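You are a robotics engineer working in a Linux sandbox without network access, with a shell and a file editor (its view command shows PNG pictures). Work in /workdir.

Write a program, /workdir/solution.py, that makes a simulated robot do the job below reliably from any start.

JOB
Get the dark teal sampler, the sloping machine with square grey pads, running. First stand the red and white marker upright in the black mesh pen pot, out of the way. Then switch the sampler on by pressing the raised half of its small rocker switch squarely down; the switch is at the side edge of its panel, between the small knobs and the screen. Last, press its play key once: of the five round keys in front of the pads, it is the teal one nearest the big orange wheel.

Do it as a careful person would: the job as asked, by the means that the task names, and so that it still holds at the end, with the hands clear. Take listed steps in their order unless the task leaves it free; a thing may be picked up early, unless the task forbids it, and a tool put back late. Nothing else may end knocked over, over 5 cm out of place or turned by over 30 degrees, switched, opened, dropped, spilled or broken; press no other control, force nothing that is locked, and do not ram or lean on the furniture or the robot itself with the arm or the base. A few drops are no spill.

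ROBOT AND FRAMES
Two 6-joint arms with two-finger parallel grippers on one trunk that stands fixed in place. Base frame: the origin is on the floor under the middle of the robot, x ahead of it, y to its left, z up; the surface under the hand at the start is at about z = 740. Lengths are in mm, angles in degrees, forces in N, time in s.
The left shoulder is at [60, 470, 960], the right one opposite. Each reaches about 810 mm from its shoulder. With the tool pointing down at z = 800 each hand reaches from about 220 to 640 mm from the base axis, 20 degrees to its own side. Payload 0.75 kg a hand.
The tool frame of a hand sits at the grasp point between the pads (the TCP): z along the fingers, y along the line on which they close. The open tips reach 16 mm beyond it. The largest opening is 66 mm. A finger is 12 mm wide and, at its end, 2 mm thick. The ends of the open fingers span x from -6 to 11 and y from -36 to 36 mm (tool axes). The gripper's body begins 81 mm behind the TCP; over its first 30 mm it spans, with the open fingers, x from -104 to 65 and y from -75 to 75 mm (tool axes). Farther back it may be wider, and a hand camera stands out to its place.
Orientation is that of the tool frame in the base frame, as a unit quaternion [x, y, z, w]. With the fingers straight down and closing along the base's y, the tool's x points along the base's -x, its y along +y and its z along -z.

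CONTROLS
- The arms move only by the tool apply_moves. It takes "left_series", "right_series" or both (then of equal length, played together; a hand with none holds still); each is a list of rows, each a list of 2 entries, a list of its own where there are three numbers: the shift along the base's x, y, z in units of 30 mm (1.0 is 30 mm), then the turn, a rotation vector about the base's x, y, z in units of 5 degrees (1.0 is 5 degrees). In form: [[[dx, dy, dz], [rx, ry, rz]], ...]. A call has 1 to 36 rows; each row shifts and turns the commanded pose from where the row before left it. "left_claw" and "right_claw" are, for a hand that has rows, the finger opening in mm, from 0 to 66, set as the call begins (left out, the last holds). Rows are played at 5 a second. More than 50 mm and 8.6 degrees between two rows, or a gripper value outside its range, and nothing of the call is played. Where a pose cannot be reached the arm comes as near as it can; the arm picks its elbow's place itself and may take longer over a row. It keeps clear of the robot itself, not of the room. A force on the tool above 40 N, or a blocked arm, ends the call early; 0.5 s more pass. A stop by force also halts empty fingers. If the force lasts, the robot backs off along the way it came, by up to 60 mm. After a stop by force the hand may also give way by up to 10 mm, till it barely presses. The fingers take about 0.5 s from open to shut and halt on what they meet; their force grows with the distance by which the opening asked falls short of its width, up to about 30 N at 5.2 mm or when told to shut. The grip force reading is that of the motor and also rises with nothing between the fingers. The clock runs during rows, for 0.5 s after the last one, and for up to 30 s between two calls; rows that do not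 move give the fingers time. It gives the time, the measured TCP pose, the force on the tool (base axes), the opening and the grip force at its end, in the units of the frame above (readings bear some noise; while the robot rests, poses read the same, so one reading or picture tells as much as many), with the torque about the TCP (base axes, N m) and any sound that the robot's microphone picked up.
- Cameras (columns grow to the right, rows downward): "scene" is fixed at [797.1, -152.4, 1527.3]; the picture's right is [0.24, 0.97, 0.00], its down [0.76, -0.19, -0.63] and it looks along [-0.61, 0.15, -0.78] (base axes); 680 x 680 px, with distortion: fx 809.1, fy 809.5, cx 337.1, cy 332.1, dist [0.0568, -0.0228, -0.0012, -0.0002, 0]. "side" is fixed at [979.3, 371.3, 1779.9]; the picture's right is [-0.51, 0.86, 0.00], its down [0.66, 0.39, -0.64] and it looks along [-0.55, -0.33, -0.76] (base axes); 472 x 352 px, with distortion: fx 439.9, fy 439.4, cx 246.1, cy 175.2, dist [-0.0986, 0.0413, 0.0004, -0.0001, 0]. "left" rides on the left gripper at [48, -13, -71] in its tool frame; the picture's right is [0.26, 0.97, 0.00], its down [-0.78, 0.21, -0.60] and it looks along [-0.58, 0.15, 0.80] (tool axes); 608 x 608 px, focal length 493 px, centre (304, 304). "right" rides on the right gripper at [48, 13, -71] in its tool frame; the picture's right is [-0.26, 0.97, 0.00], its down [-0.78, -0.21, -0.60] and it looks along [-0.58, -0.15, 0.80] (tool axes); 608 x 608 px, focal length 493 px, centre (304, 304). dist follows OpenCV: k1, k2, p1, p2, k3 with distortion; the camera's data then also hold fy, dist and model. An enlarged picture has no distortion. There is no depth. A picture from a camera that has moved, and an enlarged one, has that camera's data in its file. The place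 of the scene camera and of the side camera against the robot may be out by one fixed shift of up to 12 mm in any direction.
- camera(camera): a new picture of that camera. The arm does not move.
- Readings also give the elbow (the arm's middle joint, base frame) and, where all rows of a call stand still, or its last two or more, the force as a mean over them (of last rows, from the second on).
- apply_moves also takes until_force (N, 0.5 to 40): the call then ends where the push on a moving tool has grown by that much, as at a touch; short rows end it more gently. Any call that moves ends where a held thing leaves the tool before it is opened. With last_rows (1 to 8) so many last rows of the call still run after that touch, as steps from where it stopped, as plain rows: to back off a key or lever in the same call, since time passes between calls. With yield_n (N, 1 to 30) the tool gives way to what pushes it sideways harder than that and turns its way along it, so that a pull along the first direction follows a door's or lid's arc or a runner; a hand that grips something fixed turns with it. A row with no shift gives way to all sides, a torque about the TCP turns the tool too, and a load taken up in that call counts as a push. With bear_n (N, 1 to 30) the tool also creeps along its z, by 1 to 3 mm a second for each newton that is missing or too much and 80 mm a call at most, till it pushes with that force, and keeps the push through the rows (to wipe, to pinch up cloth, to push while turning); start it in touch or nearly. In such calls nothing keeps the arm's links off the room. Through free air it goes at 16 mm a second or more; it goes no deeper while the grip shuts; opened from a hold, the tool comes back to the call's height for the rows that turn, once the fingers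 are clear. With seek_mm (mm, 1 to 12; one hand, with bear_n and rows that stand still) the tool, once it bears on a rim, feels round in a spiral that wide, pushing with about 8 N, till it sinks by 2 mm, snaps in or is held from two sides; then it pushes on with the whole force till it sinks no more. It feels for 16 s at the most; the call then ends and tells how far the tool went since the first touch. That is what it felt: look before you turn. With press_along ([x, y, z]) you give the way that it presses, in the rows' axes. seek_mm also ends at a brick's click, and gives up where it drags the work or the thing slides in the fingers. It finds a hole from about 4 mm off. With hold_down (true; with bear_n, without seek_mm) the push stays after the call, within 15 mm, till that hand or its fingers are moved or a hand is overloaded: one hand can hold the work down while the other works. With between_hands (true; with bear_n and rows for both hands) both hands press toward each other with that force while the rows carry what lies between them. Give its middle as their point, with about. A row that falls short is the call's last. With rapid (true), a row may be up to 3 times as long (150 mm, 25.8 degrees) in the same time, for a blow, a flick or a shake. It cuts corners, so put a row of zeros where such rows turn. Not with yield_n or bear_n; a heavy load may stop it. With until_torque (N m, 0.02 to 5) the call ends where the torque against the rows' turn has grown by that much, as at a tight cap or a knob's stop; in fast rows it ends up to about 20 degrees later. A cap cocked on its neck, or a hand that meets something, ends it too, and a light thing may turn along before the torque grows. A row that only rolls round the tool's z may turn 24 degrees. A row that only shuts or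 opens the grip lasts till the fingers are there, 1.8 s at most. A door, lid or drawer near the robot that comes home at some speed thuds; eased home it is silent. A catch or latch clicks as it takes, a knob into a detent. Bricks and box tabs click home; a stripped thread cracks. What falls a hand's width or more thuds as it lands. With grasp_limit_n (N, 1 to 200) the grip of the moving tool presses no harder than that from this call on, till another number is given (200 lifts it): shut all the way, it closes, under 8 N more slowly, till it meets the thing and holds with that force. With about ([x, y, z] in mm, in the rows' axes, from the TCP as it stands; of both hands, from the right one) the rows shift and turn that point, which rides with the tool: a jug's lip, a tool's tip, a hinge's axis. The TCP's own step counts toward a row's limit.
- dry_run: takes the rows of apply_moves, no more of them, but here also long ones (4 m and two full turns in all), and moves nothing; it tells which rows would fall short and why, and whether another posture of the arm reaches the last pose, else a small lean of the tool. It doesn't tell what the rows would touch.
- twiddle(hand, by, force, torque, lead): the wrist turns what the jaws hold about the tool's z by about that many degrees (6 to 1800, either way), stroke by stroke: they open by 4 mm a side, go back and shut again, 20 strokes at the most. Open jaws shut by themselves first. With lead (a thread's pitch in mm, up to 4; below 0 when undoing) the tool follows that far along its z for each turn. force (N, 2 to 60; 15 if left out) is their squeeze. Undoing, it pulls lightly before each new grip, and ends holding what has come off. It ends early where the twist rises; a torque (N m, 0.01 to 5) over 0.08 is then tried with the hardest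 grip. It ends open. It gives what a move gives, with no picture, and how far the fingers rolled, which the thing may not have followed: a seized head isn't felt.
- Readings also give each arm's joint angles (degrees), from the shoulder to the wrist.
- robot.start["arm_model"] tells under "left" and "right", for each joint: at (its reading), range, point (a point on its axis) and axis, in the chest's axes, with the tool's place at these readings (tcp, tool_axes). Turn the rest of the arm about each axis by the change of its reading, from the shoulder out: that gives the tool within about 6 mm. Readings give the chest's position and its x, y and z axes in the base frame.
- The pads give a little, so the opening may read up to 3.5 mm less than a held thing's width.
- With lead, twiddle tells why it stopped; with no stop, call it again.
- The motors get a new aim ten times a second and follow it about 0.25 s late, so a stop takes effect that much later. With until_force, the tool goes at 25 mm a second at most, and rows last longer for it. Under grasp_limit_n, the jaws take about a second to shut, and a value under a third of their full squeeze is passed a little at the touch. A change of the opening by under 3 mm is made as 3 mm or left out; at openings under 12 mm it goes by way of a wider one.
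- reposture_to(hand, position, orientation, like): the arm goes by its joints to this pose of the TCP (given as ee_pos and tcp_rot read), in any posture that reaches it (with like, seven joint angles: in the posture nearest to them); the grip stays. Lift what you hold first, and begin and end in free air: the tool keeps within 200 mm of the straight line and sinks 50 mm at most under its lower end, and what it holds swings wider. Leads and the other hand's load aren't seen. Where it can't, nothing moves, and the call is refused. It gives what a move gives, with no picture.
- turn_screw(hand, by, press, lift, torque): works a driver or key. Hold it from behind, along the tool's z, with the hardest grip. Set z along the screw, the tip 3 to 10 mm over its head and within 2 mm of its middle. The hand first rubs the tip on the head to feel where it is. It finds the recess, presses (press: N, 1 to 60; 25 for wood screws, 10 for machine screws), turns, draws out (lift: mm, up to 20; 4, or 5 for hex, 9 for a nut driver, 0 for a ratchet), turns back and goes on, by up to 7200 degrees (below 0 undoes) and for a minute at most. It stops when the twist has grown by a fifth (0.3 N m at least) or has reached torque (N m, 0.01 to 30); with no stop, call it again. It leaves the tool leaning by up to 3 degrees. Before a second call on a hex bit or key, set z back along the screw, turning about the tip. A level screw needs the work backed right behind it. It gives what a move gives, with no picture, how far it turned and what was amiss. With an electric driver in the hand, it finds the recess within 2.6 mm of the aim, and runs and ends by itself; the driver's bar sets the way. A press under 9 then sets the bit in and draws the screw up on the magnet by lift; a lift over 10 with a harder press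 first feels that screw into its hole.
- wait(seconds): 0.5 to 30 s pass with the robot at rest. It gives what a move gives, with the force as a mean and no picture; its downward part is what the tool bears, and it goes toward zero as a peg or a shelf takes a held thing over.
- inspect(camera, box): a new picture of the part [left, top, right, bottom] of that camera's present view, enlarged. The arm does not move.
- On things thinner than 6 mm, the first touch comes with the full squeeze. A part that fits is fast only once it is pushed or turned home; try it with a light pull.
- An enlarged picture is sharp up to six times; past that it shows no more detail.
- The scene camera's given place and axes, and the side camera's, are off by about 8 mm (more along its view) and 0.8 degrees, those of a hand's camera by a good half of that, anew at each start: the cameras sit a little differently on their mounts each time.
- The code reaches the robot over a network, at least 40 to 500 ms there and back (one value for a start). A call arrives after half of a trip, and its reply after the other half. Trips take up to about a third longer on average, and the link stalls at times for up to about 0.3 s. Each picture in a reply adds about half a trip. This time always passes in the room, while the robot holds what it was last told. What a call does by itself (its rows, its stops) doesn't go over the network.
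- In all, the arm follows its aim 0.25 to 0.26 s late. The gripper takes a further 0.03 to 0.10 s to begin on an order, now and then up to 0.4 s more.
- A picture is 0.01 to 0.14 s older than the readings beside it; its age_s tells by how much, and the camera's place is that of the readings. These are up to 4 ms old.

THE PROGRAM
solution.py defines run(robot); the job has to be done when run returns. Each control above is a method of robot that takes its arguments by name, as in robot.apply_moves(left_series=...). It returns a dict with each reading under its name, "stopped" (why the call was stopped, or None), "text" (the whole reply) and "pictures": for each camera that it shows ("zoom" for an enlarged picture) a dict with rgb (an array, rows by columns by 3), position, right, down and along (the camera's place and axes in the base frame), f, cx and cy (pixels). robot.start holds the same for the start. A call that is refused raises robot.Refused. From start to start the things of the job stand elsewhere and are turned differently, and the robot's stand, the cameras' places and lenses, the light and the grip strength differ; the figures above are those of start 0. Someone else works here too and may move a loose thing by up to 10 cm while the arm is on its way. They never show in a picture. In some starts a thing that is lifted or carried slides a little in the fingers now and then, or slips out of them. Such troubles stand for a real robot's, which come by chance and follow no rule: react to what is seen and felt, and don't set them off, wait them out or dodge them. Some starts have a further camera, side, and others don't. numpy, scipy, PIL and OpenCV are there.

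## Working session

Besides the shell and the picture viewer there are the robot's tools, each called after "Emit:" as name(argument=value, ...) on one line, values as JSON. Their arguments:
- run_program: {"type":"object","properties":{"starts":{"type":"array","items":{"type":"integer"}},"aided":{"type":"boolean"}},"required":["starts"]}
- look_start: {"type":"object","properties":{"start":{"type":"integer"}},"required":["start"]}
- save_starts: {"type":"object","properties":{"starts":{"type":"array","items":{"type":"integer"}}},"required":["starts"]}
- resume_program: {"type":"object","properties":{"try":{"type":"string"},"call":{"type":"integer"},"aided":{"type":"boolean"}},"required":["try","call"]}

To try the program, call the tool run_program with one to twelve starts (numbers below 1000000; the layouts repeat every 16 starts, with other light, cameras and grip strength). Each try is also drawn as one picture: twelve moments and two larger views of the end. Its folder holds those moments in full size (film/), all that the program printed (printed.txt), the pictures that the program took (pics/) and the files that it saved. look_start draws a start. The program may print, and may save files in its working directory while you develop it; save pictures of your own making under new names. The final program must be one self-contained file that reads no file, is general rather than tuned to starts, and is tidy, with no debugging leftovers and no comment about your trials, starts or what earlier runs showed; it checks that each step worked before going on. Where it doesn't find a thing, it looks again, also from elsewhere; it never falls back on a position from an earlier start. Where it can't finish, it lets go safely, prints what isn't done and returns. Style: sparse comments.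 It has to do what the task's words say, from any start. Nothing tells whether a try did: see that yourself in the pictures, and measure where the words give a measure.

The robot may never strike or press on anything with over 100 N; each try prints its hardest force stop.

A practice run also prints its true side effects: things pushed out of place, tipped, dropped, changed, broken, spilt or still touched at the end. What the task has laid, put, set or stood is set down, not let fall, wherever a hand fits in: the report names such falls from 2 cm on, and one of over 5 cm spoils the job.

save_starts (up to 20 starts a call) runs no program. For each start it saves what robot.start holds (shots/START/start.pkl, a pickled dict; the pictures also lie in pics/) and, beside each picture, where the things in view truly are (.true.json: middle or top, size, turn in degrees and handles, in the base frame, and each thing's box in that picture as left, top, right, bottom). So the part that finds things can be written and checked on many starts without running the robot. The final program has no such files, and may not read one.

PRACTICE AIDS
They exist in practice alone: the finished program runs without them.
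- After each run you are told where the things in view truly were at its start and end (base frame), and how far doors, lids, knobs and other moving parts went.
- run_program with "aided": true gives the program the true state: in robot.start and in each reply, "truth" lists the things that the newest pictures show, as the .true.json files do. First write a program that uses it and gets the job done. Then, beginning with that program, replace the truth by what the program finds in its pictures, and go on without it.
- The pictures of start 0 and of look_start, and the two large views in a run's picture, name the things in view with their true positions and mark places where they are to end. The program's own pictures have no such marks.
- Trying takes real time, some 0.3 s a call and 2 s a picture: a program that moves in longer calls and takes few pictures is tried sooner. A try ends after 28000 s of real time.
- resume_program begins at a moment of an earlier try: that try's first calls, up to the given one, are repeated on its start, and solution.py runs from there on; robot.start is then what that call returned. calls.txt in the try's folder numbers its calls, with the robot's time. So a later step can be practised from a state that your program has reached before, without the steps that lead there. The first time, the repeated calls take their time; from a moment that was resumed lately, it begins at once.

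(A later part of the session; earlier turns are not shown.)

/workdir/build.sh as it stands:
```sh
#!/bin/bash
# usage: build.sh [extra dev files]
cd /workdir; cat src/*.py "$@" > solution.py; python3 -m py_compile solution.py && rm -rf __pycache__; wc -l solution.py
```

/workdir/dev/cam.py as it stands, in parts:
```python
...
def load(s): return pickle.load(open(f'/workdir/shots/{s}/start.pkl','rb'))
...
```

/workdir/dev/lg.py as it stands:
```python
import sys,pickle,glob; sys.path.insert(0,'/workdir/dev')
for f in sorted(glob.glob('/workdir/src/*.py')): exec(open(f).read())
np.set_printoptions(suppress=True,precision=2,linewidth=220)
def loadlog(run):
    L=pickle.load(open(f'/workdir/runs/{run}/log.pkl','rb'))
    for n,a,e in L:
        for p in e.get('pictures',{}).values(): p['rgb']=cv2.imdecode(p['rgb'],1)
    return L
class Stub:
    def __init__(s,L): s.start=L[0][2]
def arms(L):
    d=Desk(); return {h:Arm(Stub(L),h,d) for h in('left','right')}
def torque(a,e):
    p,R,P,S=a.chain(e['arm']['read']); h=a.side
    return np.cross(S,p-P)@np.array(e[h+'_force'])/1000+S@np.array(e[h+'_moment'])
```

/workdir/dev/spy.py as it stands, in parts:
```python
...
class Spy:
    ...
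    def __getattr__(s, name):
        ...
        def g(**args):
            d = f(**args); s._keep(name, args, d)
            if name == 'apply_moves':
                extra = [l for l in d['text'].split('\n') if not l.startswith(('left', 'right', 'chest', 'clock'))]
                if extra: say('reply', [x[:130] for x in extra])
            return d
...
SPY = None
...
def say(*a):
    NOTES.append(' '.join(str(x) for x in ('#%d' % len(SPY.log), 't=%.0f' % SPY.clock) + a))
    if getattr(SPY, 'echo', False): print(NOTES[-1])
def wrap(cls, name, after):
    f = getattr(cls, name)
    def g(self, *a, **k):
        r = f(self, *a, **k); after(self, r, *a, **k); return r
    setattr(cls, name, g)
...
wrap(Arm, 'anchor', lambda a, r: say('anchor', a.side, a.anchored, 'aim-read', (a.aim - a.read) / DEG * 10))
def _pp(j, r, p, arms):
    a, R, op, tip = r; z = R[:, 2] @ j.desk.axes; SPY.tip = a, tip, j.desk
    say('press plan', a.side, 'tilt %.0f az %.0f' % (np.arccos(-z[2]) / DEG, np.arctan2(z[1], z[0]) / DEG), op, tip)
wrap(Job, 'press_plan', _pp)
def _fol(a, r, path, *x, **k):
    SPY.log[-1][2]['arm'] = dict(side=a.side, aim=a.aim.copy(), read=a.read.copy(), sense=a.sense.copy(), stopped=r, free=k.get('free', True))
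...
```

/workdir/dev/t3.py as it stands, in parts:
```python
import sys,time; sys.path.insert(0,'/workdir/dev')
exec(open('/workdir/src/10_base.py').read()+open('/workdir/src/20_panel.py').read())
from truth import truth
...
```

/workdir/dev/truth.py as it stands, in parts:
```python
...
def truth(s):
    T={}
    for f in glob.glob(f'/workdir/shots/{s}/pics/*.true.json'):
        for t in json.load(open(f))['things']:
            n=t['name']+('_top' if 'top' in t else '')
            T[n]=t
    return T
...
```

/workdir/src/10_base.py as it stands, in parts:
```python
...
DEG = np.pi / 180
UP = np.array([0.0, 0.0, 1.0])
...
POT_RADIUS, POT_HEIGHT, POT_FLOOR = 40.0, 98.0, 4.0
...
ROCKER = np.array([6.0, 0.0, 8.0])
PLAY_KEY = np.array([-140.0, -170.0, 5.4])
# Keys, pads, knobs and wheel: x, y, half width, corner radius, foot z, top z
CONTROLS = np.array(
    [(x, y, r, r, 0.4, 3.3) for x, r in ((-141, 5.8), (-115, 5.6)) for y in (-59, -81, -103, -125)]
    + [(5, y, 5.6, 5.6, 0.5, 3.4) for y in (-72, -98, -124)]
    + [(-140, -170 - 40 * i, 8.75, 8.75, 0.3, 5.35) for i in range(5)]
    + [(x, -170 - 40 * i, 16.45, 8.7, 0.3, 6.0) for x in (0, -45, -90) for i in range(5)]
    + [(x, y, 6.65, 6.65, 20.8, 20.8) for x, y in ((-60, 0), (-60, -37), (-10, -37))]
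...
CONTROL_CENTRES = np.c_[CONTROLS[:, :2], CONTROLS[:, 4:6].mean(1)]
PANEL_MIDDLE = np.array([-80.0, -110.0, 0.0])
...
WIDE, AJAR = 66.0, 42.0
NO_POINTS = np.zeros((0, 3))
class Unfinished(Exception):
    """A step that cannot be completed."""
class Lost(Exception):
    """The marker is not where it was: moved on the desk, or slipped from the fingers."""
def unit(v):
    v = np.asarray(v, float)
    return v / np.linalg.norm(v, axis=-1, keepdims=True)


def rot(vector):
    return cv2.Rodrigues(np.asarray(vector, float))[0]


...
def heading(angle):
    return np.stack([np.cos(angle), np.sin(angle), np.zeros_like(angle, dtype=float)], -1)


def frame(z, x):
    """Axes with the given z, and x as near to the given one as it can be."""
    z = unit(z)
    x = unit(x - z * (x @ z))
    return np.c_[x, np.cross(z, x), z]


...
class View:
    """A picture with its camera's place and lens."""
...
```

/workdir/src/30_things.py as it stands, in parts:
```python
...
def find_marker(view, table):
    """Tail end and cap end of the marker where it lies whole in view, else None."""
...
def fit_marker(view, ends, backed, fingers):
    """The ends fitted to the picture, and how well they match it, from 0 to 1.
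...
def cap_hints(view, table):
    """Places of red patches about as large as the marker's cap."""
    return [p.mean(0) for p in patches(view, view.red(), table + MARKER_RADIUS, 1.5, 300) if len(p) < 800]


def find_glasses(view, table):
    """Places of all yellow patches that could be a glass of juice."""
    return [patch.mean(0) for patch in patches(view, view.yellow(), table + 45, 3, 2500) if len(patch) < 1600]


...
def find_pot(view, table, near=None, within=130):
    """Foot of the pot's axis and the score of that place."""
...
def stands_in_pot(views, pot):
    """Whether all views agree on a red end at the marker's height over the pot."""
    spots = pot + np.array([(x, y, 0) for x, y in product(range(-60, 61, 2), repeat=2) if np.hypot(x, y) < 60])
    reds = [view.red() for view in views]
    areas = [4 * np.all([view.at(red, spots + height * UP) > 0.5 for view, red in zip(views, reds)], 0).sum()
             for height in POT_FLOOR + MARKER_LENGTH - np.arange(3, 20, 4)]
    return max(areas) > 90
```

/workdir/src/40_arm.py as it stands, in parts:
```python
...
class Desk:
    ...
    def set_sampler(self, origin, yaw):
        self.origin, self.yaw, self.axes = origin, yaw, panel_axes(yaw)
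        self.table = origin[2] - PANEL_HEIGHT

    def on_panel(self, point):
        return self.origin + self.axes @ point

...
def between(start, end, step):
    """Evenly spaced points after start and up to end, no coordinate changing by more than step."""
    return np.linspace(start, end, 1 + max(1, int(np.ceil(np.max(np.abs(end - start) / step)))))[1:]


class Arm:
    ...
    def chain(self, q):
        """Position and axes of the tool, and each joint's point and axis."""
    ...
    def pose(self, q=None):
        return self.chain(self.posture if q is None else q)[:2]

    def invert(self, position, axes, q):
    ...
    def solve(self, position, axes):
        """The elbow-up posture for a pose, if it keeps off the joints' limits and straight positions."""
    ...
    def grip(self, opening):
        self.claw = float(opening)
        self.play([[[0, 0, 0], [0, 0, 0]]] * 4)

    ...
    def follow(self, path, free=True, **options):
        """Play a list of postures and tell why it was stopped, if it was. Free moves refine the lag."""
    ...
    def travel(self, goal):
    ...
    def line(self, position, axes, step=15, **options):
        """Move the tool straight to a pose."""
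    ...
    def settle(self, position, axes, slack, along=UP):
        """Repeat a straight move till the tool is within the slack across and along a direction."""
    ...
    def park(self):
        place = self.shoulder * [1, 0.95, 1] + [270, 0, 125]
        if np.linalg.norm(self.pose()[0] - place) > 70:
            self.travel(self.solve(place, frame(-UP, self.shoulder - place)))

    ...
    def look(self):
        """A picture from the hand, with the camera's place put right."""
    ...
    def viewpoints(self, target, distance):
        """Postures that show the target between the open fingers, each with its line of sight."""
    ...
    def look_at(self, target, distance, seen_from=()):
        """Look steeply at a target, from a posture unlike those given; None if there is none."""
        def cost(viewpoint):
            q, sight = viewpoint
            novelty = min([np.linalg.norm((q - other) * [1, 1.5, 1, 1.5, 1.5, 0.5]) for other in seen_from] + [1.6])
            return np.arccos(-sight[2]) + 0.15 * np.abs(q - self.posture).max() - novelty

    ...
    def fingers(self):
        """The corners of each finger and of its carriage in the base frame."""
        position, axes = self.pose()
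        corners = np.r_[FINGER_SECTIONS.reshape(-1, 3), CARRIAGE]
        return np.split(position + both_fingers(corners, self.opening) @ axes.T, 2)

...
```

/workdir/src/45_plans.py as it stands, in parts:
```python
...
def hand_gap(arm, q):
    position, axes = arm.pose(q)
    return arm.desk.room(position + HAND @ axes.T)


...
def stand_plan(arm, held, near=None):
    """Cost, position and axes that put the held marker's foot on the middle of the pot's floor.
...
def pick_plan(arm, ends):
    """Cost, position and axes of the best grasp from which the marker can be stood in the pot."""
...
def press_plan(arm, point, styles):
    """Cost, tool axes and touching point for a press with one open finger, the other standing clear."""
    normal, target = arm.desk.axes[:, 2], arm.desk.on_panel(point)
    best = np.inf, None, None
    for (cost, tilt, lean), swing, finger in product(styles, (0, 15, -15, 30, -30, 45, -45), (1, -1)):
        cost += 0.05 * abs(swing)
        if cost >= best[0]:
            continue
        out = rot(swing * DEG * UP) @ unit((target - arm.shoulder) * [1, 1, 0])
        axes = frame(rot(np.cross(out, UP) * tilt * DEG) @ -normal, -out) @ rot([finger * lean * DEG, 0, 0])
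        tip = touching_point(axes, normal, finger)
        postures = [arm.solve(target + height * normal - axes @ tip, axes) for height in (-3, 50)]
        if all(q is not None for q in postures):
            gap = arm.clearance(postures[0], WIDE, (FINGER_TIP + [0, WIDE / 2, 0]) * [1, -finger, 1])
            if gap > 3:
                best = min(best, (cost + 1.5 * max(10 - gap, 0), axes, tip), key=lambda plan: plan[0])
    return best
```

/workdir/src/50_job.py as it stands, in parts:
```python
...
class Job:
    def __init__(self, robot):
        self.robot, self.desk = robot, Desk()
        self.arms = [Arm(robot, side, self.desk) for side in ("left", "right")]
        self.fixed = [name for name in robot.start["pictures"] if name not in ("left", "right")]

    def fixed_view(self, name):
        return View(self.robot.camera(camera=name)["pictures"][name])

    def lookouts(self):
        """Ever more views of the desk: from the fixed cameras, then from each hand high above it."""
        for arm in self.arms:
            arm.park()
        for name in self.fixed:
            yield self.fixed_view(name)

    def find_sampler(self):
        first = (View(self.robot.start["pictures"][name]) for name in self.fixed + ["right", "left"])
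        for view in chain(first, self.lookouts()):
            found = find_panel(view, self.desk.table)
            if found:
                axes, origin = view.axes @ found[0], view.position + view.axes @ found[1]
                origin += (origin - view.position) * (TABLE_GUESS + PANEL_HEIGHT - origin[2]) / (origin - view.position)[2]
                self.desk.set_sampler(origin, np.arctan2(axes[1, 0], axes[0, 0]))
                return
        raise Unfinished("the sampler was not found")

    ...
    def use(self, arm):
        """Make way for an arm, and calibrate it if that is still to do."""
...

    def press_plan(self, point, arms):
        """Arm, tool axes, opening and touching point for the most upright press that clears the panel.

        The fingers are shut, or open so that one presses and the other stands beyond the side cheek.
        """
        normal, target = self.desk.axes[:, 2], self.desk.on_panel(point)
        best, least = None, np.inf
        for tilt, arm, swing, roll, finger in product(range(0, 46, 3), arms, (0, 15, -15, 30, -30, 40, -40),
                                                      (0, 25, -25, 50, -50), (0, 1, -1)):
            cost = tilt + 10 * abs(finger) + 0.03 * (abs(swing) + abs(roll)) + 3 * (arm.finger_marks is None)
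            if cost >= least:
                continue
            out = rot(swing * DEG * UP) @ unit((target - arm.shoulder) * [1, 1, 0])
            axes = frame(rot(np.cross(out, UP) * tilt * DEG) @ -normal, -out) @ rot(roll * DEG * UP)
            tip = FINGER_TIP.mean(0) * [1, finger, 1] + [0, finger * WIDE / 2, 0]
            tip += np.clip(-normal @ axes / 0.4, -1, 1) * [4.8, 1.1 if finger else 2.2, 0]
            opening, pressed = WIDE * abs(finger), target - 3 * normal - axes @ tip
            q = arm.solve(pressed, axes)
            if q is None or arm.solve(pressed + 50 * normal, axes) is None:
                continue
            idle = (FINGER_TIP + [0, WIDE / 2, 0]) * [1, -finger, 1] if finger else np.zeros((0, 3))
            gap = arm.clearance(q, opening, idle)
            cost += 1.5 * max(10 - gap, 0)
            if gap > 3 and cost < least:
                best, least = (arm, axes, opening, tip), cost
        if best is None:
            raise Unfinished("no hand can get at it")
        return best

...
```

```bash
cd /workdir && python3 - <<'EOF'
def sub(path, old, new):
    s=open(path).read(); assert s.count(old)==1,(path,old,s.count(old)); open(path,'w').write(s.replace(old,new))
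P='src/45_plans.py'
sub(P,"for (cost, tilt, lean), swing, finger in product(styles, (0, 15, -15, 30, -30, 45, -45), (1, -1)):\n        cost += 0.05 * abs(swing)\n",
"for (cost, tilt, lean), swing, roll, finger in product(styles, (0, 15, -15, 30, -30, 40, -40),\n                                                           (0, 25, -25, 50, -50), (1, -1)):\n        cost += 0.03 * (abs(swing) + abs(roll))\n")
sub(P,"        axes = frame(rot(np.cross(out, UP) * tilt * DEG) @ -normal, -out) @ rot([finger * lean * DEG, 0, 0])\n",
"        axes = frame(rot(np.cross(out, UP) * tilt * DEG) @ -normal, -out)\n        axes = axes @ rot(roll * DEG * UP) @ rot([finger * lean * DEG, 0, 0])\n")
sub('src/10_base.py',"# Keys, pads","""SCREEN = np.array([(x, y, 0.95 * (x - 33)) for x in range(48, 74, 4) for y in range(-240, -59, 10)])
# Ways to press, as cost, forward tilt and sideways lean. A key bounces least under a fingertip's corner.
ROCKER_STYLES = [(tilt, tilt, 0) for tilt in range(0, 46, 3)]
KEY_STYLES = [(0, 15, 25), (2, -15, 25), (6, 25, 20), (12, 35, 15)]
# Keys, pads""")
s=open('src/50_job.py').read()
s=s[:s.index("    def press_plan(self")]
a=s.index("    def lookouts(self)"); b=s.index("    def find_sampler")
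s=s[:a]+'''    def lookouts(self):
        """Ever more views of the desk: from the fixed cameras, then from each hand high above it."""
        for arm in self.arms:
            arm.park()
        for name in self.fixed:
            yield self.fixed_view(name)
        for arm in self.arms:
            for x, y in ((340, 230), (340, 0), (480, -60), (480, 200), (340, -200), (380, 440)):
                view = arm.look_at(np.array([x, y * np.sign(arm.shoulder[1]), self.desk.table]), 400)
                if view:
                    yield view
            arm.park()

'''+s[b:]
s=s.replace('''        first = (View(self.robot.start["pictures"][name]) for name in self.fixed + ["right", "left"])
        for view in chain(first, self.lookouts()):
''','''        for view in chain(self.first_views, self.lookouts()):
''').replace('''("left", "right")]

    def fixed_view''','''("left", "right")]
        self.first_views = [View(robot.start["pictures"][name]) for name in self.fixed + ["right", "left"]]

    def fixed_view''')
s+='''    def choose(self, cost):
        """The arm that does something at the least cost, made ready for it; None if neither can."""
        def total(arm):
            if arm.finger_marks:
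                return cost(arm)
            return cost(arm) + 10 if arm.viewpoints(self.desk.on_panel(PANEL_MIDDLE), 290) else np.inf

        least, arm = min(((total(arm), arm) for arm in self.arms), key=lambda pair: pair[0])
        if least == np.inf:
            return None
        self.use(arm)
        return arm

    def nearest(self, *places):
        arm = self.choose(lambda arm: sum(np.linalg.norm(place - arm.shoulder) for place in places) / 10)
        if arm is None:
            raise Unfinished("neither arm can see the sampler")
        return arm

    def seek(self, find, hints, *others):
        """Go to one hinted place after another till a hand's camera finds the thing there."""
        for hint in hints:
            arm, tried = self.nearest(hint, *others), []
            for distance in (270, 370):
                view = arm.look_at(hint, distance, tried)
                found = find(view, hint) if view else None
                if found is not None:
                    return found
                tried.append(arm.posture)
        return None

    def pot_hints(self, views):
        for view in views:
            place, score = find_pot(view, self.desk.table)
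            if score > 0.4:
                yield place

    def marker_hints(self, views):
        for view in views:
            ends = find_marker(view, self.desk.table)
            yield from cap_hints(view, self.desk.table) if ends is None else [ends.mean(0)]

    def survey(self):
        """Rough places of the sampler, the glass, the pot and the marker."""
        self.find_sampler()
        for view in self.first_views[:len(self.fixed)]:
            self.desk.glasses += find_glasses(view, self.desk.table)
        self.desk.pot = next(self.pot_hints(chain(self.first_views, self.lookouts())), None)
        self.marker = next(self.marker_hints(chain(self.first_views, self.lookouts())), None)
        if self.desk.pot is None or self.marker is None:
            raise Unfinished("the pot or the marker was not found")

    def locate_pot(self):
        def find(view, hint):
            place, score = find_pot(view, self.desk.table, hint)
            return place if score > 0.5 else None

        hints = (place + POT_HEIGHT / 2 * UP for place in chain([self.desk.pot], self.pot_hints(self.lookouts())))
        pot = self.seek(find, hints, self.marker)
        if pot is None:
            raise Unfinished("the pot was not found")
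        self.desk.pot = pot

    def locate_marker(self):
        ends = self.seek(lambda view, hint: find_marker(view, self.desk.table),
                         chain([self.marker], self.marker_hints(self.lookouts())), self.desk.pot)
        if ends is None:
            raise Unfinished("the marker was not found")
        self.marker = ends.mean(0)
        return ends

    def pick(self, arm, ends, position, axes):
        """Take the marker with this grasp, following what the camera sees on the way down."""
        arm.claw = AJAR
        arm.travel(arm.solve(position - 60 * axes[:, 2], axes))
        try:
            for back in (60, 22, 0):
                if back == 22:
                    arm.settle(position - back * axes[:, 2], axes, (2.5, 4), axes[:, 2])
                elif back == 0:
                    arm.line(position, axes, 8, free=False)
                seen, match = fit_marker(arm.look(), ends, UP, arm.fingers())
                if match < 0.7 or np.linalg.norm(seen - ends, axis=1).max() > (12 if back else 7):
                    raise Lost
                near = np.linalg.norm(ends - position, axis=1).argmin()
                position = position + (seen - ends)[near] * [1, 1, 0]
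                ends = seen
            arm.grip(0)
            if not 12 < arm.opening < 24:
                raise Lost
        except Lost:
            arm.grip(AJAR)
            arm.line(position - 60 * axes[:, 2], axes, free=False)
            raise
        at, turned = arm.pose()
        arm.load = np.linspace(*(ends - at) @ turned, 8)
        arm.line(at + 55 * UP, turned, free=False)

    def measure_hold(self, arm):
        """The ends of the held marker in the tool frame, as the camera shows them now."""
        view, held = arm.look(), arm.load[[0, -1]]
        position, axes = arm.pose()
        pads, best = np.array([3, 0, 8]), 0.5
        for swing in (0, 20, 45, 70, -20):
            guess = position + (pads + (held - pads) @ rot([0, -swing * DEG, 0])) @ axes.T
            ends, match = fit_marker(view, guess, axes[:, 1], arm.fingers())
            if match > best:
                arm.load, best = np.linspace(*(ends - position) @ axes, 8), match
            if best > 0.85:
                break
        return arm.load[[0, -1]]

    def stand(self, arm):
        """Lower the held marker onto the pot's floor and let go."""
        near, held = None, self.measure_hold(arm)
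        for _ in range(4):
            _, position, axes = stand_plan(arm, held, near)
            if position is None:
                raise Unfinished("the marker cannot be brought into the pot")
            near = arm.solve(position + 125 * UP, axes)
            arm.travel(near)
            before, held = held, self.measure_hold(arm)
            if np.linalg.norm(held - before, axis=1).max() < 9:
                break
        for height in (105, 25):
            position = self.desk.pot + POT_FLOOR * UP - axes @ max(held, key=np.linalg.norm)
            arm.settle(position + height * UP, axes, (5, 6))
        foot = max(self.measure_hold(arm), key=np.linalg.norm)
        position[2] = self.desk.table + POT_FLOOR + 1 - axes[2] @ foot
        arm.line(position, axes, 6, free=False)
        arm.load = NO_POINTS
        arm.grip(AJAR)
        arm.line(position + 20 * UP - 60 * axes[:, 2], axes, free=False)

    def marker_stands(self):
        arm, views, tried = self.nearest(self.desk.pot, self.marker), [], []
        for _ in range(2):
            views.append(arm.look_at(self.desk.pot + POT_HEIGHT * UP, 250, tried))
            tried.append(arm.posture)
        if None in views:
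            return False
        pot, score = find_pot(views[0], self.desk.table, self.desk.pot)
        return score > 0.45 and stands_in_pot(views, pot)

    def stow_marker(self):
        self.locate_pot()
        for _ in range(8):
            ends = self.locate_marker()
            arm = self.choose(lambda arm: pick_plan(arm, ends)[0])
            if arm is None:
                raise Unfinished("no hand can get at the marker")
            try:
                self.pick(arm, ends, *pick_plan(arm, ends)[1:])
            except Lost:
                continue
            try:
                self.stand(arm)
            except Lost:
                self.marker = arm.pose()[0] * [1, 1, 0] + self.desk.table * UP
            if self.marker_stands():
                return
            self.locate_pot()
        raise Unfinished("the marker would not stay in the hand")

    def press(self, point, styles, depth):
        """One push along the panel's normal, to that depth under the point; tells the arm that did it."""
        arm = self.choose(lambda arm: press_plan(arm, point, styles)[0] * 3)
        _, axes, tip = press_plan(arm, point, styles) if arm else (None, None, None)
        if axes is None:
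            raise Unfinished("no hand can get at it")
        normal, pressed = self.desk.axes[:, 2], self.desk.on_panel(point) - axes @ tip
        arm.claw = WIDE
        arm.travel(arm.solve(pressed + 50 * normal, axes))
        arm.clicks = 0
        if arm.settle(pressed + 20 * normal, axes, (2.5, 5), normal) and arm.settle(pressed + 7 * normal, axes, (1.6, 2.5), normal):
            at, turned = arm.pose()
            above = (at - pressed) @ normal
            heights = [*between(above, -depth, 2.5), -depth, 2, 6, 10, 14]
            arm.follow([arm.invert(at + (h - above) * normal, turned, arm.posture) for h in heights], free=False)
        arm.line(pressed + 50 * normal, axes, free=False)
        return arm

    def screen_glow(self, arm):
        """How much brighter the screen is than the grey pads."""
        view = arm.look_at(self.desk.on_panel(np.array([-10, -150, 15])), 330)
        screen, pads = (view.at(view.tone, self.desk.origin + points @ self.desk.axes.T)
                        for points in (SCREEN, CONTROL_CENTRES[CONTROLS[:, 2] > 16]))
        return np.nanmedian(screen) - np.nanmedian(pads)

    def switch_on(self):
        for depth in (7, 9, 11, 11):
            arm = self.press(ROCKER, ROCKER_STYLES, depth)
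            if self.screen_glow(arm) > 0.3:
                return
        raise Unfinished("its screen stays dark")

    def play(self):
        for depth in (5.5, 7.5, 10, 10):
            if self.press(PLAY_KEY, KEY_STYLES, depth).clicks:
                return
        raise Unfinished("the key does not click")


def run(robot):
    job = Job(robot)
    steps = [("the marker is not in the pot", job.stow_marker), ("the sampler is not switched on", job.switch_on),
             ("the play key is not pressed", job.play)]
    try:
        job.survey()
        while steps:
            steps[0][1]()
            steps.pop(0)
        print("Done: the marker stands in the pot, the sampler is on and its play key was pressed.")
    except (Unfinished, robot.Refused) as trouble:
        print(f"Stopped, as {trouble}:", ", ".join(text for text, _ in steps))
    for arm in job.arms:
        arm.park()
'''
open('src/50_job.py','w').write(s)
s=open('dev/spy.py').read()
a=s.index("def _pp(j"); b=s.index("def _fol(")
s=s[:a]+'''def wrapf(name, after):
    f = globals()[name]
    def g(*a, **k):
        r = f(*a, **k); after(r, *a, **k); return r
    globals()[name] = g
def tr():
    T = {t['name']: t for t in getattr(SPY, 'truth', []) if 'centre' in t}
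    return ' '.join('%s %s/%d' % (n[0], np.array(T[n]['centre']).round(), T[n]['yaw']) for n in ('marker pen', 'pen pot') if n in T)
def _look(a, v):
    SPY.log[-1][2]['snap'] = dict(pos=v.position, axes=v.axes, pose=a.pose(), table=a.desk.table, pot=a.desk.pot, load=a.load, opening=a.opening, side=a.side, origin=a.desk.origin, yaw=a.desk.yaw)
wrap(Arm, 'look', _look)
wrapf('press_plan', lambda r, a, p, s: say('press plan', a.side, '%.0f' % r[0], r[1] is not None and (r[1][:, 2] @ a.desk.axes * 100).round(), r[2]))
wrapf('pick_plan', lambda r, a, e: say('pick plan', a.side, '%.0f' % r[0], r[1], r[1] is not None and 'held %s lean %.0f' % (((e - r[1]) @ r[2]).ravel().round(), np.arcsin(r[2][2, 1]) / DEG)))
wrapf('fit_marker', lambda r, v, e, b, f: say('MARK', '%.2f' % r[1], r[0].mean(0), 'ax', (unit(r[0][1] - r[0][0]) * 100).round(), 'moved', np.linalg.norm(r[0] - e, axis=1), tr()))
wrapf('find_marker', lambda r, v, t: say('find_marker', r is not None and r.mean(0), tr()))
wrapf('find_pot', lambda r, *a: say('find_pot', r[0], '%.2f' % r[1], tr()))
wrapf('stands_in_pot', lambda r, *a: say('STANDS', r, tr()))
wrap(Job, 'measure_hold', lambda j, r, a: say('HOLD', r.ravel().round(), a.opening))
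wrap(Job, 'screen_glow', lambda j, r, a: say('GLOW %.2f' % r))
wrap(Job, 'press', lambda j, r, p, s, d: (say('CLICKS', r.side, d, r.clicks), print('press', r.side[0], d, 'clicks', r.clicks)))
Lost.__init__ = lambda s: (say('LOST', _tb.extract_stack()[-2].name), print('lost in', _tb.extract_stack()[-2].name))[0]
'''+s[b:]
s=s.replace("if not l.startswith(('left', 'right', 'chest', 'clock'))","if not l.startswith(('left', 'right', 'chest', 'clock', 'stops so far'))")
open('dev/spy.py','w').write(s)
EOF
./build.sh dev/spy.py
cat > /tmp/g.py <<'EOF'
import sys,pickle,time; sys.path.insert(0,'/workdir/dev')
import numpy as np
from cam import load
from truth import truth
from lg import *
class R:
    class Refused(Exception): pass
def setup(s):
    r=R(); r.start=load(s)
    job=Job(r); T=truth(s); desk=job.desk
    sw=T['sampler power switch']; ax=sw['axis']; desk.set_sampler(np.array(sw['centre'],float)-[0,0,4],np.arctan2(-ax[0],ax[1]))
    desk.pot=np.r_[(T['pen pot']['centre'][:2] if 'pen pot' in T else [512,-55]),740.]; desk.glasses=[np.r_[np.array(sw['centre'][:2])+[-102,219],740.]] if s%16!=4 else []
    m=T['marker pen']; ends=np.array(m['centre'])+np.outer([-67.5,67.5],heading(m['yaw']*DEG))
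    return job,ends
if __name__=='__main__':
  for s in range(16):
    job,ends=setup(s); o=[]
    for arm in job.arms:
        t=time.time(); cost,p,Rr=pick_plan(arm,ends)
        if p is None: o.append('none'); continue
        held=(ends-p)@Rr; c,pp,RR=stand_plan(arm,held)
        o.append('cost %.0f slant %.0f lean %.0f capup %d body %.0f | place %.0f az %.0f %.1fs'%(cost,np.arcsin(abs(held[1,2]-held[0,2])/135)/DEG,np.arcsin(Rr[2,1])/DEG,np.linalg.norm(held[1])<50,hand_gap(arm,arm.solve(p,Rr)),c,np.arctan2(RR[1,2],RR[0,2])/DEG,time.time()-t))
    print(s,'   ||  '.join(o))
    if s in(0,1,3,4,9,13):
        for P,S in((ROCKER,ROCKER_STYLES),(PLAY_KEY,KEY_STYLES)):
            for arm in job.arms:
                t=time.time(); c,A,tip=press_plan(arm,P,S); print('      ',arm.side,'%.1f'%c,A is not None and A[:,2]@job.desk.axes,tip,'%.1fs'%(time.time()-t), len(arm.viewpoints(job.desk.on_panel(PANEL_MIDDLE),290)))
EOF
python3 /tmp/g.py
```

```text
1237 solution.py
0 cost 24 slant 14 lean 14 capup 1 body 21 | place 4 az 80 0.5s   ||  cost 28 slant 21 lean 14 capup 1 body 21 | place 12 az 100 0.3s
       left 25.9 [ 0.37 -0.17 -0.91] [  8.1  -33.37  15.4 ] 0.2s 16
       right 35.1 [ 0.47  0.16 -0.87] [  8.1  -34.07  15.4 ] 0.4s 53
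       left inf False None 0.0s 16
       right 0.8 [ 0.02  0.39 -0.92] [  7.8 -35.2  15.4] 0.0s 53
1 cost 8 slant 14 lean 0 capup 1 body 50 | place 3 az 90 0.6s   ||  cost 40 slant 28 lean 0 capup 0 body 38 | place 20 az 90 0.3s
       left 39.2 [ 0.34 -0.37 -0.87] [  8.1 -33.   15.4] 0.3s 14
       right inf False None 0.4s 42
       left inf False None 0.0s 14
       right 0.8 [ 0.04  0.39 -0.92] [  7.8 -35.2  15.4] 0.0s 42
2 cost 49 slant 7 lean 7 capup 1 body 8 | place 10 az 90 0.6s   ||  none
3 cost 41 slant 14 lean 14 capup 1 body 12 | place 4 az 80 0.9s   ||  cost 50 slant 21 lean 14 capup 1 body 12 | place 12 az 100 0.3s
       left 41.9 [ 0.3  -0.4  -0.87] [  8.1 -33.   15.4] 0.4s 12
       right 21.4 [ 0.35  0.1  -0.93] [  8.1  -34.09  15.4 ] 0.2s 59
       left inf False None 0.0s 12
       right 0.8 [ 0.05  0.38 -0.92] [  7.8 -35.2  15.4] 0.0s 59
4 cost 8 slant 28 lean 0 capup 1 body 44 | place 8 az -10 0.3s   ||  cost 10 slant 21 lean 0 capup 1 body 55 | place 7 az -20 0.4s
       left inf False None 0.1s 0
       right 5.4 [ 0.05  0.03 -1.  ] [  4.3 -34.1  15.4] 0.3s 26
       left inf False None 0.0s 0
       right 1.2 [-0.12  0.37 -0.92] [  7.78 -35.2   15.4 ] 0.0s 26
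5 cost 14 slant 14 lean -7 capup 1 body 42 | place 5 az 70 0.6s   ||  none
6 cost 23 slant 14 lean -7 capup 1 body 16 | place 2 az 90 0.9s   ||  cost 33 slant 28 lean -0 capup 0 body 21 | place 13 az 100 0.3s
7 cost 9 slant 14 lean -0 capup 1 body 41 | place 2 az 110 0.8s   ||  none
8 cost 51 slant 7 lean -7 capup 1 body 7 | place 10 az 80 0.6s   ||  cost 74 slant 14 lean 14 capup 0 body 12 | place 22 az 90 0.3s
9 cost 42 slant 14 lean 14 capup 1 body 12 | place 4 az 80 0.8s   ||  cost 76 slant 28 lean 21 capup 1 body 9 | place 23 az 80 0.1s
       left 27.5 [ 0.35 -0.2  -0.91] [  8.1  -33.37  15.4 ] 0.2s 18
       right inf False None 0.1s 40
       left inf False None 0.0s 18
       right 0.8 [ 0.01  0.39 -0.92] [  7.8 -35.2  15.4] 0.0s 40
10 cost 11 slant 14 lean 0 capup 1 body 31 | place 5 az -150 0.6s   ||  cost 51 slant 7 lean -21 capup 1 body 49 | place 16 az 110 0.3s
11 cost 15 slant 14 lean 7 capup 1 body 22 | place 6 az 60 0.8s   ||  none
12 cost 18 slant 28 lean 0 capup 0 body 27 | place 3 az 90 0.5s   ||  none
13 cost 26 slant 14 lean 0 capup 0 body 37 | place 6 az 60 0.6s   ||  cost 31 slant 14 lean 0 capup 0 body 37 | place 11 az 30 0.3s
       left inf False None 0.2s 10
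       right 36.4 [ 0.54 -0.02 -0.84] [  8.1  -33.09  15.4 ] 0.4s 45
       left inf False None 0.0s 10
       right 0.8 [ 0.07  0.38 -0.92] [  7.8 -35.2  15.4] 0.0s 45
14 cost 31 slant 14 lean -14 capup 1 body 17 | place 4 az 70 0.8s   ||  cost 64 slant 14 lean 14 capup 0 body 12 | place 10 az 100 0.4s
15 cost 19 slant 28 lean 0 capup 0 body 44 | place 4 az 70 0.9s   ||  cost 28 slant 21 lean 0 capup 0 body 44 | place 9 az 100 0.4s
```

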